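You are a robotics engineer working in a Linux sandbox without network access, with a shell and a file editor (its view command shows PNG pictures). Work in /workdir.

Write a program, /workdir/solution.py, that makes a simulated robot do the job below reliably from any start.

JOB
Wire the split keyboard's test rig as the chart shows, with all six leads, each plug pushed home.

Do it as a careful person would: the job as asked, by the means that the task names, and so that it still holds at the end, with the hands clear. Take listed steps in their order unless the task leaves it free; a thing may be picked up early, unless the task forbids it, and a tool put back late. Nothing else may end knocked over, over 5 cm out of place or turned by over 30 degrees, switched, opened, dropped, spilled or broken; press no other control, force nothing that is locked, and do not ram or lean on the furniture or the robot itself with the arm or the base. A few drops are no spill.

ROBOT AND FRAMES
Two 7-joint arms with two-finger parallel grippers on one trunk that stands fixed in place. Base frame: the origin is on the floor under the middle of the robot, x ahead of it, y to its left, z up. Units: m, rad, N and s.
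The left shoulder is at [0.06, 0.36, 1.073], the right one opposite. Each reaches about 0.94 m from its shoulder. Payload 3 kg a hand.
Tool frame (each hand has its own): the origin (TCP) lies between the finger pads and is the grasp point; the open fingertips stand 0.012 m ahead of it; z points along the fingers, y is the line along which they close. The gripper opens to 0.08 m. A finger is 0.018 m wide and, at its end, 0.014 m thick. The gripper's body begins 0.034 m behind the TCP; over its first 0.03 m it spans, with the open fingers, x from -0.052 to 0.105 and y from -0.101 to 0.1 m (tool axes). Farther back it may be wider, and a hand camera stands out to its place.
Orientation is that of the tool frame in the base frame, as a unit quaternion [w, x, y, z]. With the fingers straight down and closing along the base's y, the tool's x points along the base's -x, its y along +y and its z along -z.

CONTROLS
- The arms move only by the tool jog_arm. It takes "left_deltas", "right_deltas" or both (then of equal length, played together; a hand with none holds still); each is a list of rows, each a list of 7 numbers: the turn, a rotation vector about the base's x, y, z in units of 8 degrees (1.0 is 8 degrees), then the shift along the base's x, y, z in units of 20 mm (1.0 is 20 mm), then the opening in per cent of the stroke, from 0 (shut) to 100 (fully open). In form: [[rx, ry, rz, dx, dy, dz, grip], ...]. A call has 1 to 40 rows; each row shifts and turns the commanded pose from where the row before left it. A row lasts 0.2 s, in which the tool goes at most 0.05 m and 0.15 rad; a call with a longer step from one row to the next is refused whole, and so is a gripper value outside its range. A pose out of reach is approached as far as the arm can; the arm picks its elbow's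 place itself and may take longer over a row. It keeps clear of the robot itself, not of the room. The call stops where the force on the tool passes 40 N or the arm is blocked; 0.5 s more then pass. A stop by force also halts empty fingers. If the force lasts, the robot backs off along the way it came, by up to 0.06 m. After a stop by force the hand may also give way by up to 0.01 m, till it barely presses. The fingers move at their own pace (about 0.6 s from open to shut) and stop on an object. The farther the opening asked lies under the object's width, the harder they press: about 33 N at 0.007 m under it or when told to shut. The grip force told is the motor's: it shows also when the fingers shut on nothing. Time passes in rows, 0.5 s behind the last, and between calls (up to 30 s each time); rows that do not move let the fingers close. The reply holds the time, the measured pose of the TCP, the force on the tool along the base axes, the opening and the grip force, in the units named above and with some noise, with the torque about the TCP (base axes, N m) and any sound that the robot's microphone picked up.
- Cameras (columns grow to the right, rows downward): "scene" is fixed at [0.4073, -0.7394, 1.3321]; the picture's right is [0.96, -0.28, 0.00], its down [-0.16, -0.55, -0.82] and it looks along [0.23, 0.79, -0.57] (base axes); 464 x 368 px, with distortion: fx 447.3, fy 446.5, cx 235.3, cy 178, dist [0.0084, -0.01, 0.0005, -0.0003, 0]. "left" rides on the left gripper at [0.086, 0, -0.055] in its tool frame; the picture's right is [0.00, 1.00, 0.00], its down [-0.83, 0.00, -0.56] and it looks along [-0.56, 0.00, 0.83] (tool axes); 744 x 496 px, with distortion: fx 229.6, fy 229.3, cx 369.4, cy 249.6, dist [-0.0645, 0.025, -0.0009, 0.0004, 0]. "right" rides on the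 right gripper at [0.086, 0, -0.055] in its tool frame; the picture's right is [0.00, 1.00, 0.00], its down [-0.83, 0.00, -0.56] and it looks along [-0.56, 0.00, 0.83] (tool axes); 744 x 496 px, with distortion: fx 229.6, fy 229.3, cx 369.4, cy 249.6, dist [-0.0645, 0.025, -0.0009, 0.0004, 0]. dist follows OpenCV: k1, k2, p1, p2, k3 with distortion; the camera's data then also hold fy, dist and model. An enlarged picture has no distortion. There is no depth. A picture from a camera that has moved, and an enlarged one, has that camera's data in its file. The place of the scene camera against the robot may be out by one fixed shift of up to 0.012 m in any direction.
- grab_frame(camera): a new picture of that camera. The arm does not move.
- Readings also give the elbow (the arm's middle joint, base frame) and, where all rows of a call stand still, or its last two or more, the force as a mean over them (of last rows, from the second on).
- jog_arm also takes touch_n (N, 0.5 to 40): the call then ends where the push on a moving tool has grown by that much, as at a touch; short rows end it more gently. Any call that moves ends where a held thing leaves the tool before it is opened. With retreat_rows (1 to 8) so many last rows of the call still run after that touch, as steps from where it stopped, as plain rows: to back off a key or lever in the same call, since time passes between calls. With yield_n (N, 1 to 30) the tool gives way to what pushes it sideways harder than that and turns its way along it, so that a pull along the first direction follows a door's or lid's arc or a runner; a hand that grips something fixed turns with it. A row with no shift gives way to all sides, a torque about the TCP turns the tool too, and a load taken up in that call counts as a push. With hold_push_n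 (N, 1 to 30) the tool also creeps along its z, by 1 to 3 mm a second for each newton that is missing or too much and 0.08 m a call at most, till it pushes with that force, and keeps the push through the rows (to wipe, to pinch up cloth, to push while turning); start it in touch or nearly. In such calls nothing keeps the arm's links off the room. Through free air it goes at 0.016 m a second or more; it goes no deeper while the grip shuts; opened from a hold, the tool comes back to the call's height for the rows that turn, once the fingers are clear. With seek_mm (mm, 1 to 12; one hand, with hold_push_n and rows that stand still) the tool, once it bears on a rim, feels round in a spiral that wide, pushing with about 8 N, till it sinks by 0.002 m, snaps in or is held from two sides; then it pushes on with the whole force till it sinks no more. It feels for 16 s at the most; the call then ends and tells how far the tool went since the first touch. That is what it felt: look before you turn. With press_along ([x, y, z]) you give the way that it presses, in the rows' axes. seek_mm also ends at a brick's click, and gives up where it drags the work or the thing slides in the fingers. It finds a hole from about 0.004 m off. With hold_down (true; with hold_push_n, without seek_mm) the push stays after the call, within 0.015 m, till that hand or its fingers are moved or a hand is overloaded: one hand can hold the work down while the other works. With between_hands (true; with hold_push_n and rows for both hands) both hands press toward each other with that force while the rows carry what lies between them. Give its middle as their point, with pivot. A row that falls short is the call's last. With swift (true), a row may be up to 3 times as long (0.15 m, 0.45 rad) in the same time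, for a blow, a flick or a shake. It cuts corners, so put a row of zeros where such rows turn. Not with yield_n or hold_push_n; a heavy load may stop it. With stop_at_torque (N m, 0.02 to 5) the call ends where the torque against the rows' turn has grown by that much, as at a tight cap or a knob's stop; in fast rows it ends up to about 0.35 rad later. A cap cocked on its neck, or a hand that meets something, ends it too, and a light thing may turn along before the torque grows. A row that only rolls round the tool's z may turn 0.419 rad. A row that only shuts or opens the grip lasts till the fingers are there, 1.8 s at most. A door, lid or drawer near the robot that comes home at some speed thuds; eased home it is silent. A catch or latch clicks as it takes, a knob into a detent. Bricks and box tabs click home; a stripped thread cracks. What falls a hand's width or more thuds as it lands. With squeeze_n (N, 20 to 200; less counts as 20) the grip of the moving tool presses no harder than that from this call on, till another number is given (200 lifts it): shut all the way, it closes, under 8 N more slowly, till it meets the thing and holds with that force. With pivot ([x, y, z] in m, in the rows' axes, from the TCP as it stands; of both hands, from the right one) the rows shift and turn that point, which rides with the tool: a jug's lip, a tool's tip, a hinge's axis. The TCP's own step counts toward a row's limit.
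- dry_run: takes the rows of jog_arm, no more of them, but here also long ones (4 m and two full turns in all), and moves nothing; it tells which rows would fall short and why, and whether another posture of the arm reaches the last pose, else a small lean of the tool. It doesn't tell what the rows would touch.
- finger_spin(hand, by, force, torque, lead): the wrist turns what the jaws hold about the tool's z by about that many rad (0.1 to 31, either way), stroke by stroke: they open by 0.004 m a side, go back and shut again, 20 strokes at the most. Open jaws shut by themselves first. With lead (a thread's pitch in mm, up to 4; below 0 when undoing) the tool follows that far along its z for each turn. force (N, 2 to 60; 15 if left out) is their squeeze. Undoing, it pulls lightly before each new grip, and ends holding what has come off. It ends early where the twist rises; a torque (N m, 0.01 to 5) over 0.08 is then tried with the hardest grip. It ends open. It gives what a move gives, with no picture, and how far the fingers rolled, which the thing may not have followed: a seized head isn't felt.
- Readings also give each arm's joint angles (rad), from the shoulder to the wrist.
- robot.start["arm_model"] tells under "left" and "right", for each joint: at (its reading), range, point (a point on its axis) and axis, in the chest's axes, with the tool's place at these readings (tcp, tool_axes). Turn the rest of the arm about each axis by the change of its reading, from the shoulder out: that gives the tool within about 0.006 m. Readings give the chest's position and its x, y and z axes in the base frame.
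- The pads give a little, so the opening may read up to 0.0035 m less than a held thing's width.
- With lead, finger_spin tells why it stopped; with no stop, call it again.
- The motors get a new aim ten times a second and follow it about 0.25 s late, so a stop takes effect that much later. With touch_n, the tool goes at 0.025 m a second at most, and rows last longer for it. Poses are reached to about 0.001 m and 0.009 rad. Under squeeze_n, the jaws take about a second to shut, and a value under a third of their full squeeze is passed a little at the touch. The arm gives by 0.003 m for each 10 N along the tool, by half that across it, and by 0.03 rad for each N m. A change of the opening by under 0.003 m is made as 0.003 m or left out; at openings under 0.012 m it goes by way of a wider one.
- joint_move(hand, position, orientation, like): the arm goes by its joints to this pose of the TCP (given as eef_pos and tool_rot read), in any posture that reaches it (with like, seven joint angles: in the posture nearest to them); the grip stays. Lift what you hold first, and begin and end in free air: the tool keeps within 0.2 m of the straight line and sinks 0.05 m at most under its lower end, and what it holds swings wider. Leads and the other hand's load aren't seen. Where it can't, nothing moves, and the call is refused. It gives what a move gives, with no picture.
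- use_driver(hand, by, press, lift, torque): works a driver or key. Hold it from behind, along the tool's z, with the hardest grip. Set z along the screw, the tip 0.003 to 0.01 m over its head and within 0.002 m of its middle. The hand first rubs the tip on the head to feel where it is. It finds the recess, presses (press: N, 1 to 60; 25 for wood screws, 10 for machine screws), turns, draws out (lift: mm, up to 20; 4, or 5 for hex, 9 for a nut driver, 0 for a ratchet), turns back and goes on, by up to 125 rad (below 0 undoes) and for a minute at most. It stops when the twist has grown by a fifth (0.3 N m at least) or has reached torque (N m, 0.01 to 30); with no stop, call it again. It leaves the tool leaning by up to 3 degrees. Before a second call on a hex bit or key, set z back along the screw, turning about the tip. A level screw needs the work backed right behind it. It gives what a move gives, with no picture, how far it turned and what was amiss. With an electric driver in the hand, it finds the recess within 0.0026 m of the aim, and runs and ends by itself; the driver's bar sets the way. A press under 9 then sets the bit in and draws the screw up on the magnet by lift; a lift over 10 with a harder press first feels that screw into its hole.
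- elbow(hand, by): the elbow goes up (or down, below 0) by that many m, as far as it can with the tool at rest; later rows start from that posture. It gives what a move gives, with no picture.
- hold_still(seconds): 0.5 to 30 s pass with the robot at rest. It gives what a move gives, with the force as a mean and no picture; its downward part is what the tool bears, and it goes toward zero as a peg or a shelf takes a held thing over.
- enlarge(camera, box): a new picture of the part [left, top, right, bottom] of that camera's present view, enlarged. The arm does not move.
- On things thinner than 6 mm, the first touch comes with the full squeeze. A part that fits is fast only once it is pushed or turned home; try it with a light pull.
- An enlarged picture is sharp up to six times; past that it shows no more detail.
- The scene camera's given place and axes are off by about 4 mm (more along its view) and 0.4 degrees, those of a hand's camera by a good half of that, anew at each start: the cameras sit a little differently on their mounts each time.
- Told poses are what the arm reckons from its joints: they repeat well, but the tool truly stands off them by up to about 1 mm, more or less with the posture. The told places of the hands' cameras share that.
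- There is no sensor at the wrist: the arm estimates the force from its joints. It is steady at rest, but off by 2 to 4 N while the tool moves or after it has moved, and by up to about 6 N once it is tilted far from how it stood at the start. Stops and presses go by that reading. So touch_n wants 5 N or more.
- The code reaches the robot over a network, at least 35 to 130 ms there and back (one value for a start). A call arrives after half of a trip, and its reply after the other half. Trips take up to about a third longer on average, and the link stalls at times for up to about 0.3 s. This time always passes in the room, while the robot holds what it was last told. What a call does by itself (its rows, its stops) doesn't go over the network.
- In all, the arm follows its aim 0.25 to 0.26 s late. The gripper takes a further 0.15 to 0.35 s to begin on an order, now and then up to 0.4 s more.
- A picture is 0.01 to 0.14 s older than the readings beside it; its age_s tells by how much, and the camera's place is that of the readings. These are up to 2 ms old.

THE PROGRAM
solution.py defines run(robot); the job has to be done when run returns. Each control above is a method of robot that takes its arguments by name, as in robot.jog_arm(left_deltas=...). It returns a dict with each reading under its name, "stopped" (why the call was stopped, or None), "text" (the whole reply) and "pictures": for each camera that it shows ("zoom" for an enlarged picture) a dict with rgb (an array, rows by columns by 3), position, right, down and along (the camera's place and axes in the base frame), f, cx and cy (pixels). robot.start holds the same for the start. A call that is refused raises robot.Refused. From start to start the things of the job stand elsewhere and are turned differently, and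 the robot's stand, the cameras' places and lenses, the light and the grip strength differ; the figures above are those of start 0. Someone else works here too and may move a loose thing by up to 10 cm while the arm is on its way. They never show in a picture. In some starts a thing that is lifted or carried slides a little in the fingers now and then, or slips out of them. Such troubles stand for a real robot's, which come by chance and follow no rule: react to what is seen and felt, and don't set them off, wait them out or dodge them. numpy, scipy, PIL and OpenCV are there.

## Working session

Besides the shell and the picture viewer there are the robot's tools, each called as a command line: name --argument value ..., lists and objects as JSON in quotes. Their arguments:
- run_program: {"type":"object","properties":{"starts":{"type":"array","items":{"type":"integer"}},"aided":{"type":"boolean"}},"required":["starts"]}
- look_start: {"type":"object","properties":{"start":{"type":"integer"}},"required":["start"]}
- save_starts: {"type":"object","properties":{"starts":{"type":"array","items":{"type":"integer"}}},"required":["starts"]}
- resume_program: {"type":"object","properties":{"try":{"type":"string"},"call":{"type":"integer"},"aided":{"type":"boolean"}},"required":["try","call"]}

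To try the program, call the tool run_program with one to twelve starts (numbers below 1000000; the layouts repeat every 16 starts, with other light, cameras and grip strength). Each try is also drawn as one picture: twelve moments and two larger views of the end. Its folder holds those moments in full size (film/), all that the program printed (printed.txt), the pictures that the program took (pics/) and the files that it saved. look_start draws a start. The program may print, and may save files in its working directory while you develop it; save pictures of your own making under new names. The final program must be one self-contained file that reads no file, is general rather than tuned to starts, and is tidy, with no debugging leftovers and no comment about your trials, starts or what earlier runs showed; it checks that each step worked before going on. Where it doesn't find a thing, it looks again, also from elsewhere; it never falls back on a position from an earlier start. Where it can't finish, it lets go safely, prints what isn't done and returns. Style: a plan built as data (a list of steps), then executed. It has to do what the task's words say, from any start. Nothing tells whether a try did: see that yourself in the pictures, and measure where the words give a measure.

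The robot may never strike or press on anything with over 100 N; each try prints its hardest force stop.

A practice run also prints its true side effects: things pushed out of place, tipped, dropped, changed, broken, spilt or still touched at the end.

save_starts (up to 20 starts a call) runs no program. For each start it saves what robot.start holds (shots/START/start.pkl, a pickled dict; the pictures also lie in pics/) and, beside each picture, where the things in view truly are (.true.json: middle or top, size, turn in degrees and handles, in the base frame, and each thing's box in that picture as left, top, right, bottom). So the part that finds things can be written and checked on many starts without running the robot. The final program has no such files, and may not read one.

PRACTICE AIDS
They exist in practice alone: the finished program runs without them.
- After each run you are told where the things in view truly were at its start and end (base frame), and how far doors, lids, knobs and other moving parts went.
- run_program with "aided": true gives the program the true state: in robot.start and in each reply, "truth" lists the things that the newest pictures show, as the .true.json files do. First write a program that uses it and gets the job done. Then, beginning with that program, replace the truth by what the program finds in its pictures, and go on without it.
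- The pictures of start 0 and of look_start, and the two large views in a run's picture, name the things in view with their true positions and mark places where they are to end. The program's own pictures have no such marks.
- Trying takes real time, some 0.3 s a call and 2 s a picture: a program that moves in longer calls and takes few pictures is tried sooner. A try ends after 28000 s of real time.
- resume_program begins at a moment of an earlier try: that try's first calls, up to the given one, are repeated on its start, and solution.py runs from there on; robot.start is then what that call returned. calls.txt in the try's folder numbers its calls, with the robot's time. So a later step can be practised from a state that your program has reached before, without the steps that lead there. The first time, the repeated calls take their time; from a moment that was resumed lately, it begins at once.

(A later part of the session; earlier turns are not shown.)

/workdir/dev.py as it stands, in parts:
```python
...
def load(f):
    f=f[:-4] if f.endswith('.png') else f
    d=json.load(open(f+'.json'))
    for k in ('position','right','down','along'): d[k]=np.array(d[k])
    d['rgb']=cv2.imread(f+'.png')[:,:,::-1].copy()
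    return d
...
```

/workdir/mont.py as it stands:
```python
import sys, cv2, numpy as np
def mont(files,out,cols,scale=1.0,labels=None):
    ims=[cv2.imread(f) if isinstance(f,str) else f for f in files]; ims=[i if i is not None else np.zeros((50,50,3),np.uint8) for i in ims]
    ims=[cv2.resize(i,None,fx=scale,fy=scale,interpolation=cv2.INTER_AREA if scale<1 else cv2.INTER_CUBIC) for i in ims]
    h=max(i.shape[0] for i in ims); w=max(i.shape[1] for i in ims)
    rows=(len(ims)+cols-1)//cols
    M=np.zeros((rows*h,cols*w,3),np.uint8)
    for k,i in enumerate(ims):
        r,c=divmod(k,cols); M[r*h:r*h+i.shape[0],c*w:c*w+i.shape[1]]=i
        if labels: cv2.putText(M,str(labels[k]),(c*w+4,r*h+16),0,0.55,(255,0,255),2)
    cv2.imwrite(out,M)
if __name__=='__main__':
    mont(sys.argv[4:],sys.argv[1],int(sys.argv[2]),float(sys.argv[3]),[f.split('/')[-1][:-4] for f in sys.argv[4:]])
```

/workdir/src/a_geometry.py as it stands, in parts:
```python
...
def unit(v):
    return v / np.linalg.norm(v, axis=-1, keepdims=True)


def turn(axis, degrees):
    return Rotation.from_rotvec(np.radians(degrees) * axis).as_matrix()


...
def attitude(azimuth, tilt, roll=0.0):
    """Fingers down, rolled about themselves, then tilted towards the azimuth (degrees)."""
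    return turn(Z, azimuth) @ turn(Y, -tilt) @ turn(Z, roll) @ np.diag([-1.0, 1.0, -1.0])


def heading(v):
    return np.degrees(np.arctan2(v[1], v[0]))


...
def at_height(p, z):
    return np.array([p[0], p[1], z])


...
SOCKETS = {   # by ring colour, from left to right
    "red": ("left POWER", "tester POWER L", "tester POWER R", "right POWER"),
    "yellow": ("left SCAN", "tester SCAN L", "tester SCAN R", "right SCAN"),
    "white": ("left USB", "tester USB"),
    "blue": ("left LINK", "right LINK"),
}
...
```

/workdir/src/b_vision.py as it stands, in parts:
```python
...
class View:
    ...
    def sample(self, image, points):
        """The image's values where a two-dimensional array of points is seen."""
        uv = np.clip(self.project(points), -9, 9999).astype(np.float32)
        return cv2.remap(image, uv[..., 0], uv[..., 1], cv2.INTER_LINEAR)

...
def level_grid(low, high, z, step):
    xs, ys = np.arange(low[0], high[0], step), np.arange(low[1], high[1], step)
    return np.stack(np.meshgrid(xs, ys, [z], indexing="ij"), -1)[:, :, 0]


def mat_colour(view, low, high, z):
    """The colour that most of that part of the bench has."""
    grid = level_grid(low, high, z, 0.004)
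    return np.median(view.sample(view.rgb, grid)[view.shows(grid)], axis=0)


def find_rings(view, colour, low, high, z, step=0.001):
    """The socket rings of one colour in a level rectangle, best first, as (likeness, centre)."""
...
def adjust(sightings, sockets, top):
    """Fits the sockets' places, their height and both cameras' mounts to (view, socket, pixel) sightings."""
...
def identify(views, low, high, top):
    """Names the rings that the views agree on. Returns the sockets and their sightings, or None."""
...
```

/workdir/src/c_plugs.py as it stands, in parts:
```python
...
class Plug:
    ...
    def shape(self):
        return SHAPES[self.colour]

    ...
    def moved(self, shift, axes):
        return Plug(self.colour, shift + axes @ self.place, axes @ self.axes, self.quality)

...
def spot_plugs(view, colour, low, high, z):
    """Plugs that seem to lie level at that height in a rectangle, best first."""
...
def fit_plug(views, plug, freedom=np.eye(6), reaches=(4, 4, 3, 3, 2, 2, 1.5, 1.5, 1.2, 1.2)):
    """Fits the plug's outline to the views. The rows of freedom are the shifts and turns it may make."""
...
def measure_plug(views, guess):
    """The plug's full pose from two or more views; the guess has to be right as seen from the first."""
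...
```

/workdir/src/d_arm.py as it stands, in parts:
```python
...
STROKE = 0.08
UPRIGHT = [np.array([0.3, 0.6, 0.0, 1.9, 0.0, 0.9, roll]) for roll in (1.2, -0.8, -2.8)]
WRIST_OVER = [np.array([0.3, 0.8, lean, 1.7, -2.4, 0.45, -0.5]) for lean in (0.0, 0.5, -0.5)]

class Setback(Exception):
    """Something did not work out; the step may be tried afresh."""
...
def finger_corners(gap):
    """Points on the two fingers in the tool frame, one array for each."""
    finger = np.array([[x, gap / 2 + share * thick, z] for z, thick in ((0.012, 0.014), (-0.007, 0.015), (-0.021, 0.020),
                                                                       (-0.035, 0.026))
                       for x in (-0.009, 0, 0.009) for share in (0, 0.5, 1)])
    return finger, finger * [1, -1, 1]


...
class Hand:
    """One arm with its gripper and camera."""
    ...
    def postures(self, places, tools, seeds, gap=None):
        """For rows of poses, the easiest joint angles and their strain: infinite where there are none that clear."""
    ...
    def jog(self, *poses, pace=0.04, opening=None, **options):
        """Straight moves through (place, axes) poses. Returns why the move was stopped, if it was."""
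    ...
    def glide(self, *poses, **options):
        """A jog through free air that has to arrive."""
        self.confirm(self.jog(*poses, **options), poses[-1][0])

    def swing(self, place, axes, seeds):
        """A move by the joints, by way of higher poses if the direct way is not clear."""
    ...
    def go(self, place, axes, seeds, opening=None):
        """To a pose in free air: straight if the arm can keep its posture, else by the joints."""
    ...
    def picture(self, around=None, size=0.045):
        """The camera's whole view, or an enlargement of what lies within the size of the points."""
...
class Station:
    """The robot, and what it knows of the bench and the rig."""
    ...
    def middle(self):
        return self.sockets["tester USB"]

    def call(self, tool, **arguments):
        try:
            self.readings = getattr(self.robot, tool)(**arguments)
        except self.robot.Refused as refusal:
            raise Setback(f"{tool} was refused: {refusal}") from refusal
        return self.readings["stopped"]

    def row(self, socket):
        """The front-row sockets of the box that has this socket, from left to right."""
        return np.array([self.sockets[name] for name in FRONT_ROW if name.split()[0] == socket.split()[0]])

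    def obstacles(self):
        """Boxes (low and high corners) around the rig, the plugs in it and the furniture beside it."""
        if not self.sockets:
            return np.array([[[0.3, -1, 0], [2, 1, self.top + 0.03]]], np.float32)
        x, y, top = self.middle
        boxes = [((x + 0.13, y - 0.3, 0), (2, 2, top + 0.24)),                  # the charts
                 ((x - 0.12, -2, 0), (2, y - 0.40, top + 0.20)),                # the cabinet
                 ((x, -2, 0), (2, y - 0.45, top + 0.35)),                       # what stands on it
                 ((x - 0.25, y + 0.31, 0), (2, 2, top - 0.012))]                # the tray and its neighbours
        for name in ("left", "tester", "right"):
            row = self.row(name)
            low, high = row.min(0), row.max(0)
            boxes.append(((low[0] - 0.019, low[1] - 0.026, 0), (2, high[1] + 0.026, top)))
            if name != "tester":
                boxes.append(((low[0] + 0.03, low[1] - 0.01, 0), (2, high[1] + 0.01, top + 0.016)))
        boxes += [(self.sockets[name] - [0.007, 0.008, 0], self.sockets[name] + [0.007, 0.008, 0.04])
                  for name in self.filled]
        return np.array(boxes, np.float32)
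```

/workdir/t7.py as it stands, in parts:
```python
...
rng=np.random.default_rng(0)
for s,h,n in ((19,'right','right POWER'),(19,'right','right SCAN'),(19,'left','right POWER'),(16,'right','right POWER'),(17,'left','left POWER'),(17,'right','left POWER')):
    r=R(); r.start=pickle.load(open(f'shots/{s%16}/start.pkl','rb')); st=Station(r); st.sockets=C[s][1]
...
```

```bash
cd /workdir; python - <<'E'
import re
p='src/d_arm.py'; s=open(p).read()
s=s.replace("WRIST_OVER = [np.array([0.3, 0.8, lean, 1.7, -2.4, 0.45, -0.5]) for lean in (0.0, 0.5, -0.5)]",
"WRIST_OVER = [np.array([0.5 - 0.5 * swivel, 0.9, swivel, 1.7, -2.4, 0.6, -0.3]) for swivel in (0.0, -0.5, -1.0)]")
s=s.replace("""                 ((x - 0.25, y + 0.31, 0), (2, 2, top - 0.012))]                # the tray and its neighbours""",
"""                 ((x - 0.24, y + 0.315, 0), (x - 0.115, 2, top - 0.012)),       # the tray
                 ((x - 0.24, y + 0.345, 0), (2, 2, top - 0.012))]               # its neighbours""")
open(p,'w').write(s)
E
cat > src/e_job.py <<'E'
# ---------------------------------------------------------------- finding the rig

PARKED = np.array([0.40, 0.45, 1.10])


def park(hand):
    place = PARKED * [1, SIDE[hand.name], 1]
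    if np.linalg.norm(hand.place - place) > 0.02:
        hand.go(place, attitude(0, 0), UPRIGHT)


def take_turn(station, name):
    """That hand, with the other one out of its way."""
    for hand in station.hands.values():
        if hand.name != name:
            park(hand)
    return station.hands[name]


def look_at_rig(station, centre, looks):
    """Pictures from both hands; a look is (ahead, outward, height, tilt, roll) from the centre."""
    views = []
    for name in HANDS:
        hand, side = take_turn(station, name), SIDE[name]
        for ahead, outward, height, tilt, roll in looks:
            hand.go(centre + [ahead, side * outward, height], attitude(0, tilt, side * roll), UPRIGHT, STROKE)
            view = hand.picture()
            if hand.mat is None:
                view.mat = hand.mat = mat_colour(view, centre + [-0.2, -0.15, 0], centre + [-0.08, 0.15, 0], station.bench)
            views.append(view)
    return views


def survey(station):
    """Finds the twelve sockets and calibrates the hand cameras on them."""
    centre, views, found = np.array([0.74, 0.0, station.top]), [], None
    low, high = centre - [0.16, 0.45, 0], centre + [0.2, 0.45, 0]
    for ahead, outward, roll in ((-0.07, 0.05, 0), (-0.04, 0.10, 25), (-0.10, 0.0, -25)):
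        views += look_at_rig(station, centre, [(ahead, outward, 0.19, 10, roll), (ahead, outward + 0.1, 0.17, 20, roll)])
        found = identify(views, low, high, station.top)
        if found:
            break
    if not found:
        raise Setback("the rig's sockets were not found")
    station.sockets = found[0]
    for outward in (0.08, 0.11, 0.05):
        views = look_at_rig(station, station.middle, [(-0.07, outward, 0.12, 10, -60), (-0.07, outward, 0.12, 10, 50),
                                                      (-0.05, outward, 0.14, 30, 0)]) + views
        found = identify(views, station.middle - [0.05, 0.28, 0], station.middle + [0.08, 0.28, 0], station.top)
        if found:
            mounts, sockets, error = adjust(found[1], found[0], station.top)
            if error < 0.4:
                station.sockets, station.top = sockets, sockets["tester USB"][2]
                for name, hand in station.hands.items():
                    hand.mount = mounts[name]
                return
    raise Setback("the rig's sockets could not be measured")


# ---------------------------------------------------------------- taking a plug

GRIP_BACK = 0.016    # the grip, behind the body's front
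GRIP_DEPTH = 0.0075  # the plug's axis, ahead of the TCP


def grip_angle(socket):
    """Between fingers and plug; the back row needs the hand to slope more, over the box's front."""
    return 72 if socket in FRONT_ROW else 66


def grasp_pose(hand, plug, angle):
    """The hand's pose for gripping a lying plug, with the camera on the cord's side."""
    across = unit(np.cross(Z, plug.along))
    if not plug.is_round:
        face = max((sign * plug.axes[:, k] for k in (1, 2) for sign in (-1, 1)), key=lambda v: v @ across)
        across = unit(across + face)
    under = np.cross(across, plug.along)
    fingers = np.cos(np.radians(angle)) * plug.along + np.sin(np.radians(angle)) * under
    axes = np.c_[np.cross(across, fingers), across, fingers]
    place = plug.place + plug.along * (plug.shape.body / 2 - GRIP_BACK) - GRIP_DEPTH * fingers
    lowest = min((place + finger @ axes.T)[:, 2].min() for finger in finger_corners(2 * plug.shape.wide + 0.01))
    return place + Z * max(hand.station.bench - 0.001 - lowest, 0), axes


def clutter(view, plug):
    """The share of the fingers' way beside the plug that other cords cover."""
    across = unit(np.cross(Z, plug.along))
    along, aside = np.meshgrid(np.linspace(-0.012, 0.006, 10), plug.shape.wide + np.linspace(0.003, 0.019, 17))
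    ways = [plug.place - 0.003 * Z + along[..., None] * plug.along + sign * aside[..., None] * across for sign in (-1, 1)]
    return sum(np.max([view.sample(view.colour(name), way) for name in SOCKETS], axis=0).mean() for way in ways)


def lying_plugs(hand, colour, spot, azimuth):
    """Looks down on the bench around the spot. Returns the view and the loose plugs of that colour."""
    station = hand.station
    x, y, top = station.middle
    tilt, ahead = (-10, -0.16) if azimuth == 0 else (0, -0.14)
    hand.go(np.array([x + ahead, spot, top + 0.13]), attitude(azimuth, tilt), UPRIGHT, STROKE)
    view = hand.picture()
    plugs = spot_plugs(view, colour, (x - 0.30, max(spot - 0.25, y - 0.32)), (x - 0.01, min(spot + 0.25, y + 0.32)),
                       station.bench + SHAPES[colour].thin)
    return view, [plug for plug in plugs if plug.quality > 0.72]


def examine(hand, guess, angle):
    """Measures a lying plug from two sides."""
    place, axes = grasp_pose(hand, guess, angle)
    place, views = place - 0.07 * axes[:, 2], []
    inward = axes[:, 1] * np.sign(axes[1, 1] * (hand.station.middle[1] - place[1]))
    for aside in (0.06, 0):
        hand.go(place + aside * inward, axes, UPRIGHT, 2 * guess.shape.wide + 0.03)
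        views.insert(0, hand.picture([guess.place], 0.04))
    seen = spot_plugs(views[0], guess.colour, guess.place - 0.035, guess.place + 0.035, guess.place[2])
    if not seen:
        raise Setback("the plug is no longer where it was seen")
    plug = measure_plug(views, min(seen, key=lambda p: np.linalg.norm(p.place - guess.place) - 0.03 * p.quality))
    if plug.quality < 0.3:
        raise Setback("the plug could not be measured")
    return plug


def grasp(hand, plug, angle):
    place, axes = grasp_pose(hand, plug, angle)
    if np.isinf(hand.postures(place[None], axes[None], [hand.joints], 2 * plug.shape.wide + 0.01)[1][0]):
        raise Setback("there is no room to grip the plug")
    hand.glide((place - 0.04 * axes[:, 2], axes), (place - 0.018 * axes[:, 2], axes), pace=0.02,
               opening=2 * plug.shape.wide + 0.009)
    hand.jog((place, axes), pace=0.004, touch_n=8)
    hand.jog(opening=0)
    if hand.gap < 0.005:
        raise Setback("the fingers missed the plug")
    held = plug.moved(-hand.axes.T @ hand.place, hand.axes.T)
    along = unit(held.along * [1, 0, 1])
    hand.held = Plug(plug.colour, held.place * [1, 0, 1], np.c_[along, Y, np.cross(along, Y)])
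    if abs(hand.gap - (2 * plug.shape.wide - 0.001)) > 0.0018:
        raise Setback("the fingers do not hold the plug squarely")


def sight_held(hand):
    """Measures how the plug sits between the fingers now."""
    axes, expected = hand.axes, hand.held.moved(hand.place, hand.axes)
    view = hand.picture([expected.place], 0.025)
    freedom = np.array([np.r_[axes[:, k], 0, 0, 0] for k in range(3)] + [np.r_[0, 0, 0, axes[:, 1]]])
    pivot = hand.place + GRIP_DEPTH * axes[:, 2]
    fits = []
    for pitch in (0, -12, 12, -24, 24):
        spin = turn(axes[:, 1], pitch)
        fits.append(fit_plug([view], expected.moved(pivot - spin @ pivot, spin), freedom))
    plug = max(fits, key=lambda fit: fit.quality)
    if plug.quality < 0.3:
        raise Setback("the plug was not made out between the fingers")
    hand.held = plug.moved(-axes.T @ hand.place, axes.T)


# ---------------------------------------------------------------- carrying and plugging in

def nominal_hold(colour, angle):
    along = turn(Y, -angle) @ Z
    return Plug(colour, GRIP_DEPTH * Z + along * (GRIP_BACK - SHAPES[colour].body / 2), np.c_[along, Y, np.cross(along, Y)])


def plugging_attitude(hand, held, socket):
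    """The hand's attitude that sets the held plug upright in the socket, its joint angles and their strain."""
    station = hand.station
    first, last = station.row(socket)[[0, -1]]
    square = heading(first - last) - 90
    swings = np.array([0, 6, -6, 12, -12, 18, -18] if held.is_round else [0, 2, -2, 4, -4])
    angle = np.degrees(np.arctan2(-held.along[0], held.along[2]))
    tools = np.array([attitude(square + swing, angle, 180) for swing in swings])
    places = station.sockets[socket] - Z * held.shape.pin - tools @ held.tip
    joints, strain = hand.postures(places, tools, WRIST_OVER, 2 * held.shape.wide + 0.008)
    best = (strain + abs(swings) / 30).argmin()
    return tools[best], joints[best], strain[best] + abs(swings[best]) / 30


def choose_hand(station, colour, socket, spot):
    """The hand that most easily reaches both the socket and the plug's place."""
    def effort(hand):
        reach = hand.postures(at_height(spot, station.top + 0.03)[None], attitude(0, 15)[None], UPRIGHT, 0.02)[1][0]
        parked = abs(hand.place[1]) > PARKED[1] - 0.02
        return plugging_attitude(hand, nominal_hold(colour, grip_angle(socket)), socket)[2] + reach + 0.1 * parked \
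            - SIDE[hand.name] * spot[1]
    return take_turn(station, min(station.hands.values(), key=effort).name)


def free_spot(view, station, colour, wished):
    """Where near the wished place a plug can lie clear of the other leads."""
    grid = level_grid(wished - [0.06, 0.1, 0], wished + [0.06, 0.1, 0], station.bench + 0.003, 0.002)
    cover = np.max([view.sample(view.colour(name), grid) for name in SOCKETS if name != colour], axis=0)
    cost = cv2.GaussianBlur(cover, (0, 0), 11) + 20 * (((grid - wished) * [1.6, 1, 0]) ** 2).sum(-1)
    return grid.reshape(-1, 3)[cost.argmin()]


def hang_and_lay(hand, socket, wished):
    """Lifts the whole lead free and lays its other plug down again, pointing at the robot. Returns that place."""
    station, axes = hand.station, hand.axes
    above = at_height(wished, station.bench + 0.42)
    hand.glide((hand.place + 0.03 * Z, axes), pace=0.012)
    hand.glide((at_height(0.5 * (hand.place + above), station.bench + 0.2), axes), (above, axes), pace=0.022)
    landing = free_spot(hand.picture(), station, hand.held.colour, wished)
    tool, joints, strain = plugging_attitude(hand, hand.held, socket)
    if np.isinf(strain):
        raise Setback("the plug sits too crooked for its socket")
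    above = at_height(landing - 0.045 * X, above[2])
    hand.swing(above, attitude(180, 10), UPRIGHT[-1:])
    hand.swing(above - 0.02 * Z, tool, [joints])
    hand.glide((at_height(above, station.bench + 0.33), tool), (at_height(landing + 0.04 * X, station.bench + 0.24), tool),
               pace=0.015)
    return landing


def bring_round(hand, socket):
    """Lifts a plug whose lead is already plugged in at its other end, and sets it upright."""
    station = hand.station
    hand.glide((hand.place + 0.03 * Z, hand.axes), pace=0.012)
    place = np.array([station.middle[0] - 0.11, hand.place[1], station.top + 0.1])
    hand.glide((place, hand.axes), pace=0.022)
    tool, joints, strain = plugging_attitude(hand, hand.held, socket)
    if np.isinf(strain):
        raise Setback("the plug sits too crooked for its socket")
    if hand.axes[0, 0] < 0.7:
        hand.swing(place, attitude(180, 10), UPRIGHT[-1:])
    hand.swing(place, tool, [joints])


def sight_socket(hand, socket):
    """The socket's place as this camera sees it now; the surveyed place if the ring is hidden."""
    known = hand.station.sockets[socket]
    view = hand.picture([known], 0.028)
    rings = find_rings(view, hand.held.colour, known - 0.026, known + 0.026, known[2], 0.0005)
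    return rings[0][1] if rings else known


def insert(hand, socket):
    station, mouth = hand.station, hand.station.sockets[socket]
    tool = hand.axes
    hover = mouth + [-0.04, 0, 0.03] - tool @ hand.held.tip
    hand.glide((at_height(hover, max(hover[2], min(hand.place[2], mouth[2] + 0.11))), tool), (hover, tool), pace=0.02)
    sight_held(hand)
    mouth = sight_socket(hand, socket)
    tool, _, strain = plugging_attitude(hand, hand.held, socket)
    if np.isinf(strain):
        raise Setback("the plug sits too crooked for its socket")
    touch = mouth - tool @ hand.held.tip
    hand.glide((touch + 0.016 * Z, tool), (touch + 0.004 * Z, tool), pace=0.008)
    station.call("jog_arm", hold_push_n=20, seek_mm=5, press_along=[0, 0, -1], **{f"{hand.name}_deltas": [[0] * 7] * 3})
    if "snap" not in station.readings["text"]:
        hand.jog((touch + 0.02 * Z, tool), pace=0.008)
        raise Setback("the plug did not go home")
    station.filled.add(socket)


def let_go(hand):
    """Opens the fingers a little and draws them back."""
    width, hand.held = hand.gap, None
    hand.jog(opening=max(width, 0.011) + 0.01)
    back = hand.place - 0.035 * hand.axes[:, 2]
    away = np.array([min(back[0], hand.station.middle[0] - 0.11), back[1], hand.station.top + 0.07])
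    hand.jog((back, hand.axes), pace=0.012)
    hand.jog((away, hand.axes), (away + 0.07 * Z, hand.axes), pace=0.025)


def put_down(hand):
    """Lays the held plug on the bench in front of the rig."""
    station = hand.station
    x, y, top = station.middle
    place = np.array([x - 0.12, np.clip(hand.place[1], y - 0.22, y + 0.22), top + 0.1])
    hand.glide((at_height(hand.place, max(hand.place[2], place[2])), hand.axes), (place, hand.axes), pace=0.022)
    if hand.axes[2, 2] > -0.7:
        hand.swing(place, attitude(180, 15), UPRIGHT[-1:])
    hand.glide((at_height(place, station.bench + 0.04), hand.axes), pace=0.02)
    hand.jog((at_height(place, station.bench + 0.014), hand.axes), pace=0.004, touch_n=8)


def recover(station):
    for hand in station.hands.values():
        if hand.held:
            put_down(hand)
        if hand.opening < 0.005 or hand.place[2] < station.top + 0.06:
            let_go(hand)


# ---------------------------------------------------------------- the plan

def plug_in_first(station, colour, socket, other):
    """Takes a loose lead by one plug and plugs that in."""
    mouth, middle = station.sockets[socket], station.middle
    towards, side = np.sign(station.sockets[other][1] - mouth[1]), np.sign(mouth[1] + station.sockets[other][1] - 2 * middle[1])
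    spot = np.array([middle[0] - 0.1, middle[1] + 0.6 * (mouth[1] - middle[1]), station.bench])
    hand = choose_hand(station, colour, socket, spot)
    for shift in (0, 0.09, -0.09):
        view, plugs = lying_plugs(hand, colour, spot[1] + shift, 0)
        if plugs:
            break
    else:
        raise Setback(f"no loose {colour} plug was found")
    outermost = max(plugs, key=lambda plug: side * plug.place[1])
    guess = min((plug for plug in plugs if np.linalg.norm(plug.place - outermost.place) < 0.07),
                key=lambda plug: clutter(view, plug) - 2 * towards * plug.place[1])
    hand = choose_hand(station, colour, socket, guess.place)
    grasp(hand, examine(hand, guess, grip_angle(socket)), grip_angle(socket))
    station.landing = hang_and_lay(hand, socket, np.array([middle[0] - 0.18, mouth[1] + 0.09 * towards, station.bench]))
    insert(hand, socket)
    let_go(hand)


def plug_in_second(station, colour, socket, other):
    """Takes the free plug of the lead that is in the other socket and plugs it in."""
    if other not in station.filled:
        raise Setback("the lead's other end is not plugged in")
    spot = station.landing
    hand = choose_hand(station, colour, socket, spot)
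    for shift, azimuth in ((0, 180), (0, 0), (0.06, 180), (-0.06, 180)):
        view, plugs = lying_plugs(hand, colour, spot[1] + shift, azimuth)
        plugs = [plug for plug in plugs if np.linalg.norm(plug.place - spot) < 0.16]
        if plugs:
            break
    else:
        raise Setback(f"the free {colour} plug was not found")
    guess = min(plugs, key=lambda plug: np.linalg.norm(plug.place - spot))
    grasp(hand, examine(hand, guess, grip_angle(socket)), grip_angle(socket))
    bring_round(hand, socket)
    insert(hand, socket)
    let_go(hand)


def clear_hands(station):
    for hand in station.hands.values():
        park(hand)


CHART = (("red", "left POWER", "tester POWER L"),
         ("red", "right POWER", "tester POWER R"),
         ("white", "tester USB", "left USB"),
         ("yellow", "left SCAN", "tester SCAN L"),
         ("yellow", "right SCAN", "tester SCAN R"),
         ("blue", "left LINK", "right LINK"))

Step = namedtuple("Step", "title action arguments")


def make_plan():
    plan = [Step("find the rig", survey, ())]
    for colour, first, second in CHART:
        plan += [Step(f"plug a {colour} lead into {first}", plug_in_first, (colour, first, second)),
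                 Step(f"plug its other end into {second}", plug_in_second, (colour, second, first))]
    return plan + [Step("clear the hands", clear_hands, ())]


def carry_out(station, step, attempts=2):
    for _ in range(attempts):
        try:
            recover(station)
            step.action(station, *step.arguments)
            return True
        except Setback as setback:
            print(f"{step.title}: {setback}")
    return False


def run(robot):
    station = Station(robot)
    for step in make_plan():
        if not carry_out(station, step):
            print("Not done:", step.title)
            return
E
cat > devwrap.py <<'E'


# ================= dev only
import pickle as _pk, copy as _cp, time as _tm, traceback as _tb, os as _os
np.set_printoptions(precision=4, suppress=True, linewidth=200)
_LOG = open('log.txt', 'w'); _N = [0, 0.0]
def _log(*a): print(*a, file=_LOG, flush=True)
def _slim(o):
    if isinstance(o, View): o = _cp.copy(o); o.maps = {}; return ('View', dict(o.__dict__))
    if isinstance(o, Plug): return ('Plug', dict(o.__dict__))
    if isinstance(o, Hand): return ('Hand', dict(name=o.name, readings={k: v for k, v in o.station.readings.items() if k not in ('pictures',)}, held=_slim(o.held), mount=o.mount, mat=o.mat))
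    if isinstance(o, Station): return ('Station', {k: _slim(v) for k, v in o.__dict__.items() if k not in ('robot', 'readings')})
    if isinstance(o, (list, tuple)): return [_slim(x) for x in o]
    if isinstance(o, dict): return {k: _slim(v) for k, v in o.items()}
    return o
def _show(o):
    if isinstance(o, Plug):
        e = Rotation.from_matrix(o.axes).as_euler('ZYX', degrees=True)
        return '<%s %s az%.0f p%.1f r%.0f q%.2f>' % (o.colour, o.place, *e, o.quality)
    if isinstance(o, Hand): return o.name + (' held(%s ang %.1f q%.2f)' % (o.held.place * 1000, np.degrees(np.arctan2(-o.held.along[0], o.held.along[2])), o.held.quality) if o.held else '')
    if isinstance(o, (View, Station)): return '.'
    if isinstance(o, (list, tuple)): return '[' + ' '.join(_show(x) for x in o) + ']'
    if isinstance(o, np.ndarray) and o.ndim > 1: return 'M'
    if isinstance(o, float): return '%.4f' % o
    return str(o)[:200]
_VIEWS = []; _TRUTH = [None]
_os.makedirs('dump', exist_ok=True)
def _watch(name, dump=False):
    if name not in globals(): return
    f = globals()[name]
    def g(*a, **k):
        t = _tm.process_time(); n0 = len(_VIEWS); pre = _slim(a) if dump else None; r = None
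        if name.startswith(('plug_in', 'recover', 'inspect', 'press')): _log('==', _N[0], name, _show(a))
        try:
            r = f(*a, **k); return r
        except Setback as e:
            _log('  !!', name, e); raise
        finally:
            _log('  >', _N[0], name, _show(a), '->', _show(r), 'cpu %.1f' % (_tm.process_time() - t))
            if dump: _pk.dump(dict(args=pre, after=_slim(a), result=_slim(r), views=_slim(_VIEWS[n0:]), truth=_TRUTH[0]), open('dump/%03d_%s.pkl' % (_N[0], name), 'wb'))
    globals()[name] = g
for _n in ('lying_plugs', 'examine', 'sight_held', 'sight_socket', 'survey', 'free_spot', 'standing_plug', 'inspect'): _watch(_n, True)
for _n in ('grasp', 'hang_and_lay', 'bring_round', 'insert', 'let_go', 'put_down', 'plug_in_first', 'plug_in_second', 'choose_hand', 'clutter', 'recover'): _watch(_n)
_pic = Hand.picture
def _pic2(self, *a, **k):
    v = _pic(self, *a, **k); _VIEWS.append(v); return v
Hand.picture = _pic2
class _Rob:
    def __init__(s, r): s._r = r; s.start = r.start; s.Refused = r.Refused
    def __getattr__(s, n):
        def f(**k):
            _N[0] += 1
            try: o = getattr(s._r, n)(**k)
            except s.Refused as e: _log(_N[0], n, 'REFUSED', e); raise
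            if o.get('truth'): _TRUTH[0] = o['truth']
            if 'left_eef_pos' in o:
                h = k.get('hand') or ('left' if 'left_deltas' in k else 'right'); _N[1] = o['time_s']
                ex = [l for l in o['text'].split('\n') if 'heard' in l or 'first touch' in l]
                z = Rotation.from_quat(np.roll(o[h + '_tool_rot'], -1)).as_matrix()[:, 2]
                _log(_N[0], 't%.0f' % o['time_s'], n[:5], h[0], len(k.get(h + '_deltas', ())), o[h + '_eef_pos'], 'z', z.round(2), 'gap', o[h + '_finger_gap'], 'F', o[h + '_wrist_force'], 'q', np.round(o[h + '_joint angles'], 2), 'STOP %s' % o['stopped'] if o['stopped'] else '', *ex)
            else: _log(_N[0], n, k.get('box', ''))
            return o
        return f
_run = run
def run(robot):
    try: _run(_Rob(robot))
    except Exception: _log(_tb.format_exc()); raise
E
cat > build.sh <<'E'
#!/bin/bash
# build.sh [dev] [extra file]
cd /workdir
python - "$@" <<'P'
import sys,glob
s='\n\n\n'.join(open(f).read().strip('\n') for f in sorted(glob.glob('src/[a-h]_*.py')))+'\n'
if len(sys.argv)>1:
    s+=open('devwrap.py').read()
    for f in sys.argv[2:]: s+='\n'+open(f).read()
compile(s,'solution.py','exec'); open('solution.py','w').write(s); print(len(s.split('\n')),'lines')
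P
E
chmod +x build.sh; ./build.sh dev
cat > t6.py <<'E'
from lib import *
C=pickle.load(open('calib.pkl','rb'))
class R: pass
for s in (19,17,16,31,28):
    r=R(); r.start=pickle.load(open(f'shots/{s%16}/start.pkl','rb')); st=Station(r); st.sockets=C[s][1]
    print(s,st.middle)
    for h in HANDS:
        o=[]
        for c,a,b in CHART:
            for n in (a,b):
                t,j,e=plugging_attitude(st.hands[h],nominal_hold(c,grip_angle(n)),n); o.append('%.1f/%d'%(e,heading(t[:,2])))
        print('  ',h,*o)
E
python t6.py
```

```text
1107 lines
19 [ 0.7907 -0.1096  0.7796]
   left 0.1/0 0.4/0 inf/-4 inf/0 0.0/0 0.0/0 0.0/0 0.0/0 inf/-4 0.7/-6 0.0/0 inf/-4
   right 0.0/0 0.0/0 0.5/-16 0.0/0 0.1/0 0.0/0 0.0/0 0.0/0 0.4/-16 0.2/-6 0.0/0 0.2/-10
17 [0.7913 0.09   0.7804]
   left 0.6/18 0.0/0 0.3/2 0.0/0 0.0/0 0.6/4 0.5/12 0.2/0 0.0/2 0.0/0 0.3/6 0.0/2
   right inf/0 inf/0 0.2/-3 0.1/0 0.0/0 inf/0 inf/0 0.2/0 0.1/2 0.0/0 inf/0 0.0/2
16 [ 0.7412 -0.0604  0.7796]
   left 0.3/4 0.0/0 inf/0 0.0/0 0.0/0 0.1/-1 0.2/4 0.0/0 1.8/-11 0.0/0 0.0/-1 0.0/0
   right 0.1/-1 0.0/0 0.6/-11 0.0/0 0.0/0 0.0/-1 0.0/-1 0.0/0 0.4/-11 0.1/0 0.0/-1 0.2/-5
31 [ 0.6923 -0.0592  0.7798]
   left 0.2/5 0.0/0 1.3/-18 0.0/0 0.0/0 0.0/0 0.1/0 0.0/0 0.1/0 0.0/0 0.0/0 0.0/0
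   right 0.0/0 0.0/0 0.6/-12 0.0/0 0.0/0 0.0/0 0.0/0 0.0/0 0.4/-12 0.1/0 0.0/0 0.2/-6
28 [ 0.7414 -0.1108  0.7787]
   left 0.2/2 0.0/0 inf/0 0.1/0 0.0/0 0.0/-3 0.1/-3 0.0/0 inf/0 0.0/0 0.0/-3 0.6/-5
   right 0.0/-3 0.0/0 0.7/-17 0.1/0 0.1/0 0.0/-3 0.0/-3 0.0/0 0.6/-17 0.2/-5 0.0/-3 0.4/-5
```

run_program --starts '[16,17,19,20]' --aided true

```text
start 16: the program ran to its end; ended at 74 s after 43 calls; force stops 0; side effects: rig power lead b is still touched; picture: runs/008_start16/film.png
truly, at the start (base frame, m): yellow scan lead middle [0.548, 0.215, 0.743]; yellow plug middle [0.659, 0.203, 0.745], turned -116.0 degrees; yellow plug middle [0.64, 0.165, 0.745], turned -116.0 degrees; red power lead middle [0.57, 0.063, 0.744]; red plug middle [0.675, 0.088, 0.746], turned -87.0 degrees; red plug middle [0.674, 0.047, 0.746], turned -89.0 degrees; blue link lead middle [0.543, 0.015, 0.743]; blue plug middle [0.652, 0.008, 0.745], turned -105.0 degrees; blue plug middle [0.641, -0.033, 0.745], turned -105.0 degrees; white usb lead middle [0.527, -0.102, 0.742]; white plug middle [0.633, -0.096, 0.744], turned -98.0 degrees; white plug middle [0.627, -0.138, 0.744], turned -98.0 degrees; red power lead middle [0.561, -0.196, 0.743]; red plug middle [0.665, -0.174, 0.746], turned -89.0 degrees; red plug middle [0.666, -0.216, 0.746], turned -89.0 degrees; yellow scan lead middle [0.476, -0.297, 0.742]
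truly, at the end (base frame, m): yellow scan lead middle [0.548, 0.215, 0.743]; yellow plug middle [0.659, 0.203, 0.745], turned -116.0 degrees; yellow plug middle [0.64, 0.165, 0.745], turned -116.0 degrees; red power lead middle [0.691, 0.15, 0.822]; red plug middle [0.606, 0.094, 0.746], turned 102.0 degrees; red plug middle [0.63, 0.159, 0.878], turned 77.0 degrees; blue link lead middle [0.561, 0.042, 0.743]; blue plug middle [0.649, -0.004, 0.746], turned 75.0 degrees; blue plug middle [0.637, -0.037, 0.747], turned 38.0 degrees; white usb lead middle [0.527, -0.102, 0.742]; white plug middle [0.633, -0.096, 0.744], turned -98.0 degrees; white plug middle [0.627, -0.138, 0.744], turned -98.0 degrees; red power lead middle [0.561, -0.196, 0.743]; red plug middle [0.665, -0.174, 0.746], turned -89.0 degrees; red plug middle [0.666, -0.216, 0.746], turned -89.0 degrees; yellow scan lead middle [0.476, -0.297, 0.742]
plug a red lead into left POWER: the plug sits too crooked for its socket
plug a red lead into left POWER: the right arm has no clear way
Not done: plug a red lead into left POWER

start 17: the program ran to its end; ended at 135 s after 75 calls; force stops 0; side effects: none; picture: runs/008_start17/film.png
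truly, at the start (base frame, m): yellow scan lead middle [0.616, 0.353, 0.743]; yellow plug middle [0.718, 0.391, 0.745], turned -81.0 degrees; yellow plug middle [0.724, 0.349, 0.745], turned -81.0 degrees; red power lead middle [0.62, 0.246, 0.744]; red plug middle [0.725, 0.272, 0.746], turned -83.0 degrees; red plug middle [0.725, 0.233, 0.746], turned -93.0 degrees; blue link lead middle [0.614, 0.191, 0.744]; blue plug middle [0.717, 0.157, 0.745], turned -116.0 degrees; blue plug middle [0.697, 0.122, 0.745], turned -124.0 degrees; white usb lead middle [0.567, 0.025, 0.742]; white plug middle [0.663, 0.071, 0.744], turned -75.0 degrees; white plug middle [0.674, 0.031, 0.744], turned -75.0 degrees; red power lead middle [0.571, -0.04, 0.743]; red plug middle [0.677, -0.025, 0.746], turned -94.0 degrees; red plug middle [0.674, -0.067, 0.746], turned -94.0 degrees; yellow scan lead middle [0.618, -0.124, 0.743]
truly, at the end (base frame, m): yellow scan lead middle [0.616, 0.353, 0.743]; yellow plug middle [0.718, 0.391, 0.745], turned -81.0 degrees; yellow plug middle [0.724, 0.349, 0.745], turned -81.0 degrees; red power lead middle [0.755, 0.226, 0.805]; red plug middle [0.686, 0.116, 0.749], turned 124.0 degrees; red plug middle [0.791, 0.312, 0.794], turned 115.0 degrees; blue link lead middle [0.633, 0.213, 0.743]; blue plug middle [0.721, 0.16, 0.746], turned -132.0 degrees; blue plug middle [0.703, 0.123, 0.745], turned -135.0 degrees; white usb lead middle [0.567, 0.025, 0.742]; white plug middle [0.663, 0.071, 0.744], turned -75.0 degrees; white plug middle [0.674, 0.031, 0.744], turned -75.0 degrees; red power lead middle [0.571, -0.04, 0.743]; red plug middle [0.677, -0.025, 0.746], turned -94.0 degrees; red plug middle [0.674, -0.067, 0.746],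 turned -94.0 degrees; yellow scan lead middle [0.618, -0.124, 0.743]
plug its other end into tester POWER L: the plug sits too crooked for its socket
plug its other end into tester POWER L: the left arm has no clear way
Not done: plug its other end into tester POWER L

start 19: the program ran to its end; ended at 70 s after 43 calls; force stops 0; side effects: rig power lead b is still touched; picture: runs/008_start19/film.png
truly, at the start (base frame, m): yellow scan lead middle [0.626, 0.179, 0.743]; yellow plug middle [0.737, 0.18, 0.745], turned -109.0 degrees; yellow plug middle [0.723, 0.14, 0.745], turned -109.0 degrees; red power lead middle [0.56, -0.008, 0.744]; red plug middle [0.656, 0.043, 0.746], turned -73.0 degrees; red plug middle [0.664, 0.003, 0.746], turned -78.0 degrees; blue link lead middle [0.584, -0.053, 0.743]; blue plug middle [0.691, -0.043, 0.745], turned -86.0 degrees; blue plug middle [0.689, -0.081, 0.745], turned -95.0 degrees; white usb lead middle [0.614, -0.13, 0.742]; white plug middle [0.721, -0.128, 0.744], turned -100.0 degrees; white plug middle [0.713, -0.169, 0.744], turned -100.0 degrees; red power lead middle [0.604, -0.275, 0.743]; red plug middle [0.691, -0.212, 0.746], turned -65.0 degrees; red plug middle [0.708, -0.25, 0.746], turned -65.0 degrees; yellow scan lead middle [0.594, -0.347, 0.743]
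truly, at the end (base frame, m): yellow scan lead middle [0.626, 0.179, 0.743]; yellow plug middle [0.737, 0.18, 0.745], turned -109.0 degrees; yellow plug middle [0.723, 0.14, 0.745], turned -109.0 degrees; red power lead middle [0.738, 0.091, 0.823]; red plug middle [0.657, 0.012, 0.746], turned 116.0 degrees; red plug middle [0.681, 0.11, 0.881], turned 108.0 degrees; blue link lead middle [0.584, -0.053, 0.743]; blue plug middle [0.691, -0.042, 0.746], turned -86.0 degrees; blue plug middle [0.689, -0.081, 0.745], turned -95.0 degrees; white usb lead middle [0.614, -0.13, 0.742]; white plug middle [0.721, -0.128, 0.744], turned -100.0 degrees; white plug middle [0.713, -0.169, 0.744], turned -100.0 degrees; red power lead middle [0.604, -0.275, 0.743]; red plug middle [0.691, -0.212, 0.746], turned -65.0 degrees; red plug middle [0.708, -0.25, 0.746], turned -65.0 degrees; yellow scan lead middle [0.594, -0.347, 0.743]
plug a red lead into left POWER: the plug sits too crooked for its socket
plug a red lead into left POWER: the right arm has no clear way
Not done: plug a red lead into left POWER

start 20: the program ran to its end; ended at 114 s after 59 calls; force stops 0; side effects: none; picture: runs/008_start20/film.png
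truly, at the start (base frame, m): yellow scan lead middle [0.531, 0.312, 0.743]; yellow plug middle [0.638, 0.289, 0.745], turned -113.0 degrees; yellow plug middle [0.621, 0.251, 0.745], turned -113.0 degrees; red power lead middle [0.509, 0.141, 0.743]; red plug middle [0.6, 0.198, 0.746], turned -70.0 degrees; red plug middle [0.614, 0.158, 0.746], turned -70.0 degrees; blue link lead middle [0.52, 0.063, 0.743]; blue plug middle [0.627, 0.104, 0.745], turned -72.0 degrees; blue plug middle [0.62, 0.068, 0.745], turned -73.0 degrees; white usb lead middle [0.511, 0.011, 0.743]; white plug middle [0.605, 0.018, 0.744], turned -105.0 degrees; white plug middle [0.621, -0.019, 0.744], turned -99.0 degrees; red power lead middle [0.529, -0.116, 0.743]; red plug middle [0.624, -0.067, 0.746], turned -74.0 degrees; red plug middle [0.635, -0.107, 0.746], turned -74.0 degrees; yellow scan lead middle [0.556, -0.177, 0.743]
truly, at the end (base frame, m): yellow scan lead middle [0.531, 0.312, 0.743]; yellow plug middle [0.638, 0.289, 0.745], turned -113.0 degrees; yellow plug middle [0.621, 0.249, 0.745], turned -113.0 degrees; red power lead middle [0.689, 0.289, 0.763]; red plug middle [0.602, 0.24, 0.746], turned 86.0 degrees; red plug middle [0.622, 0.278, 0.75], turned 75.0 degrees; blue link lead middle [0.52, 0.063, 0.743]; blue plug middle [0.627, 0.104, 0.745], turned -72.0 degrees; blue plug middle [0.62, 0.068, 0.745], turned -73.0 degrees; white usb lead middle [0.511, 0.011, 0.743]; white plug middle [0.605, 0.018, 0.744], turned -105.0 degrees; white plug middle [0.621, -0.019, 0.744], turned -99.0 degrees; red power lead middle [0.529, -0.116, 0.743]; red plug middle [0.624, -0.067, 0.746], turned -74.0 degrees; red plug middle [0.635, -0.107, 0.746], turned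 -74.0 degrees; yellow scan lead middle [0.556, -0.177, 0.743]
plug a red lead into left POWER: the plug did not go home
plug a red lead into left POWER: there is no room to grip the plug
Not done: plug a red lead into left POWER
```

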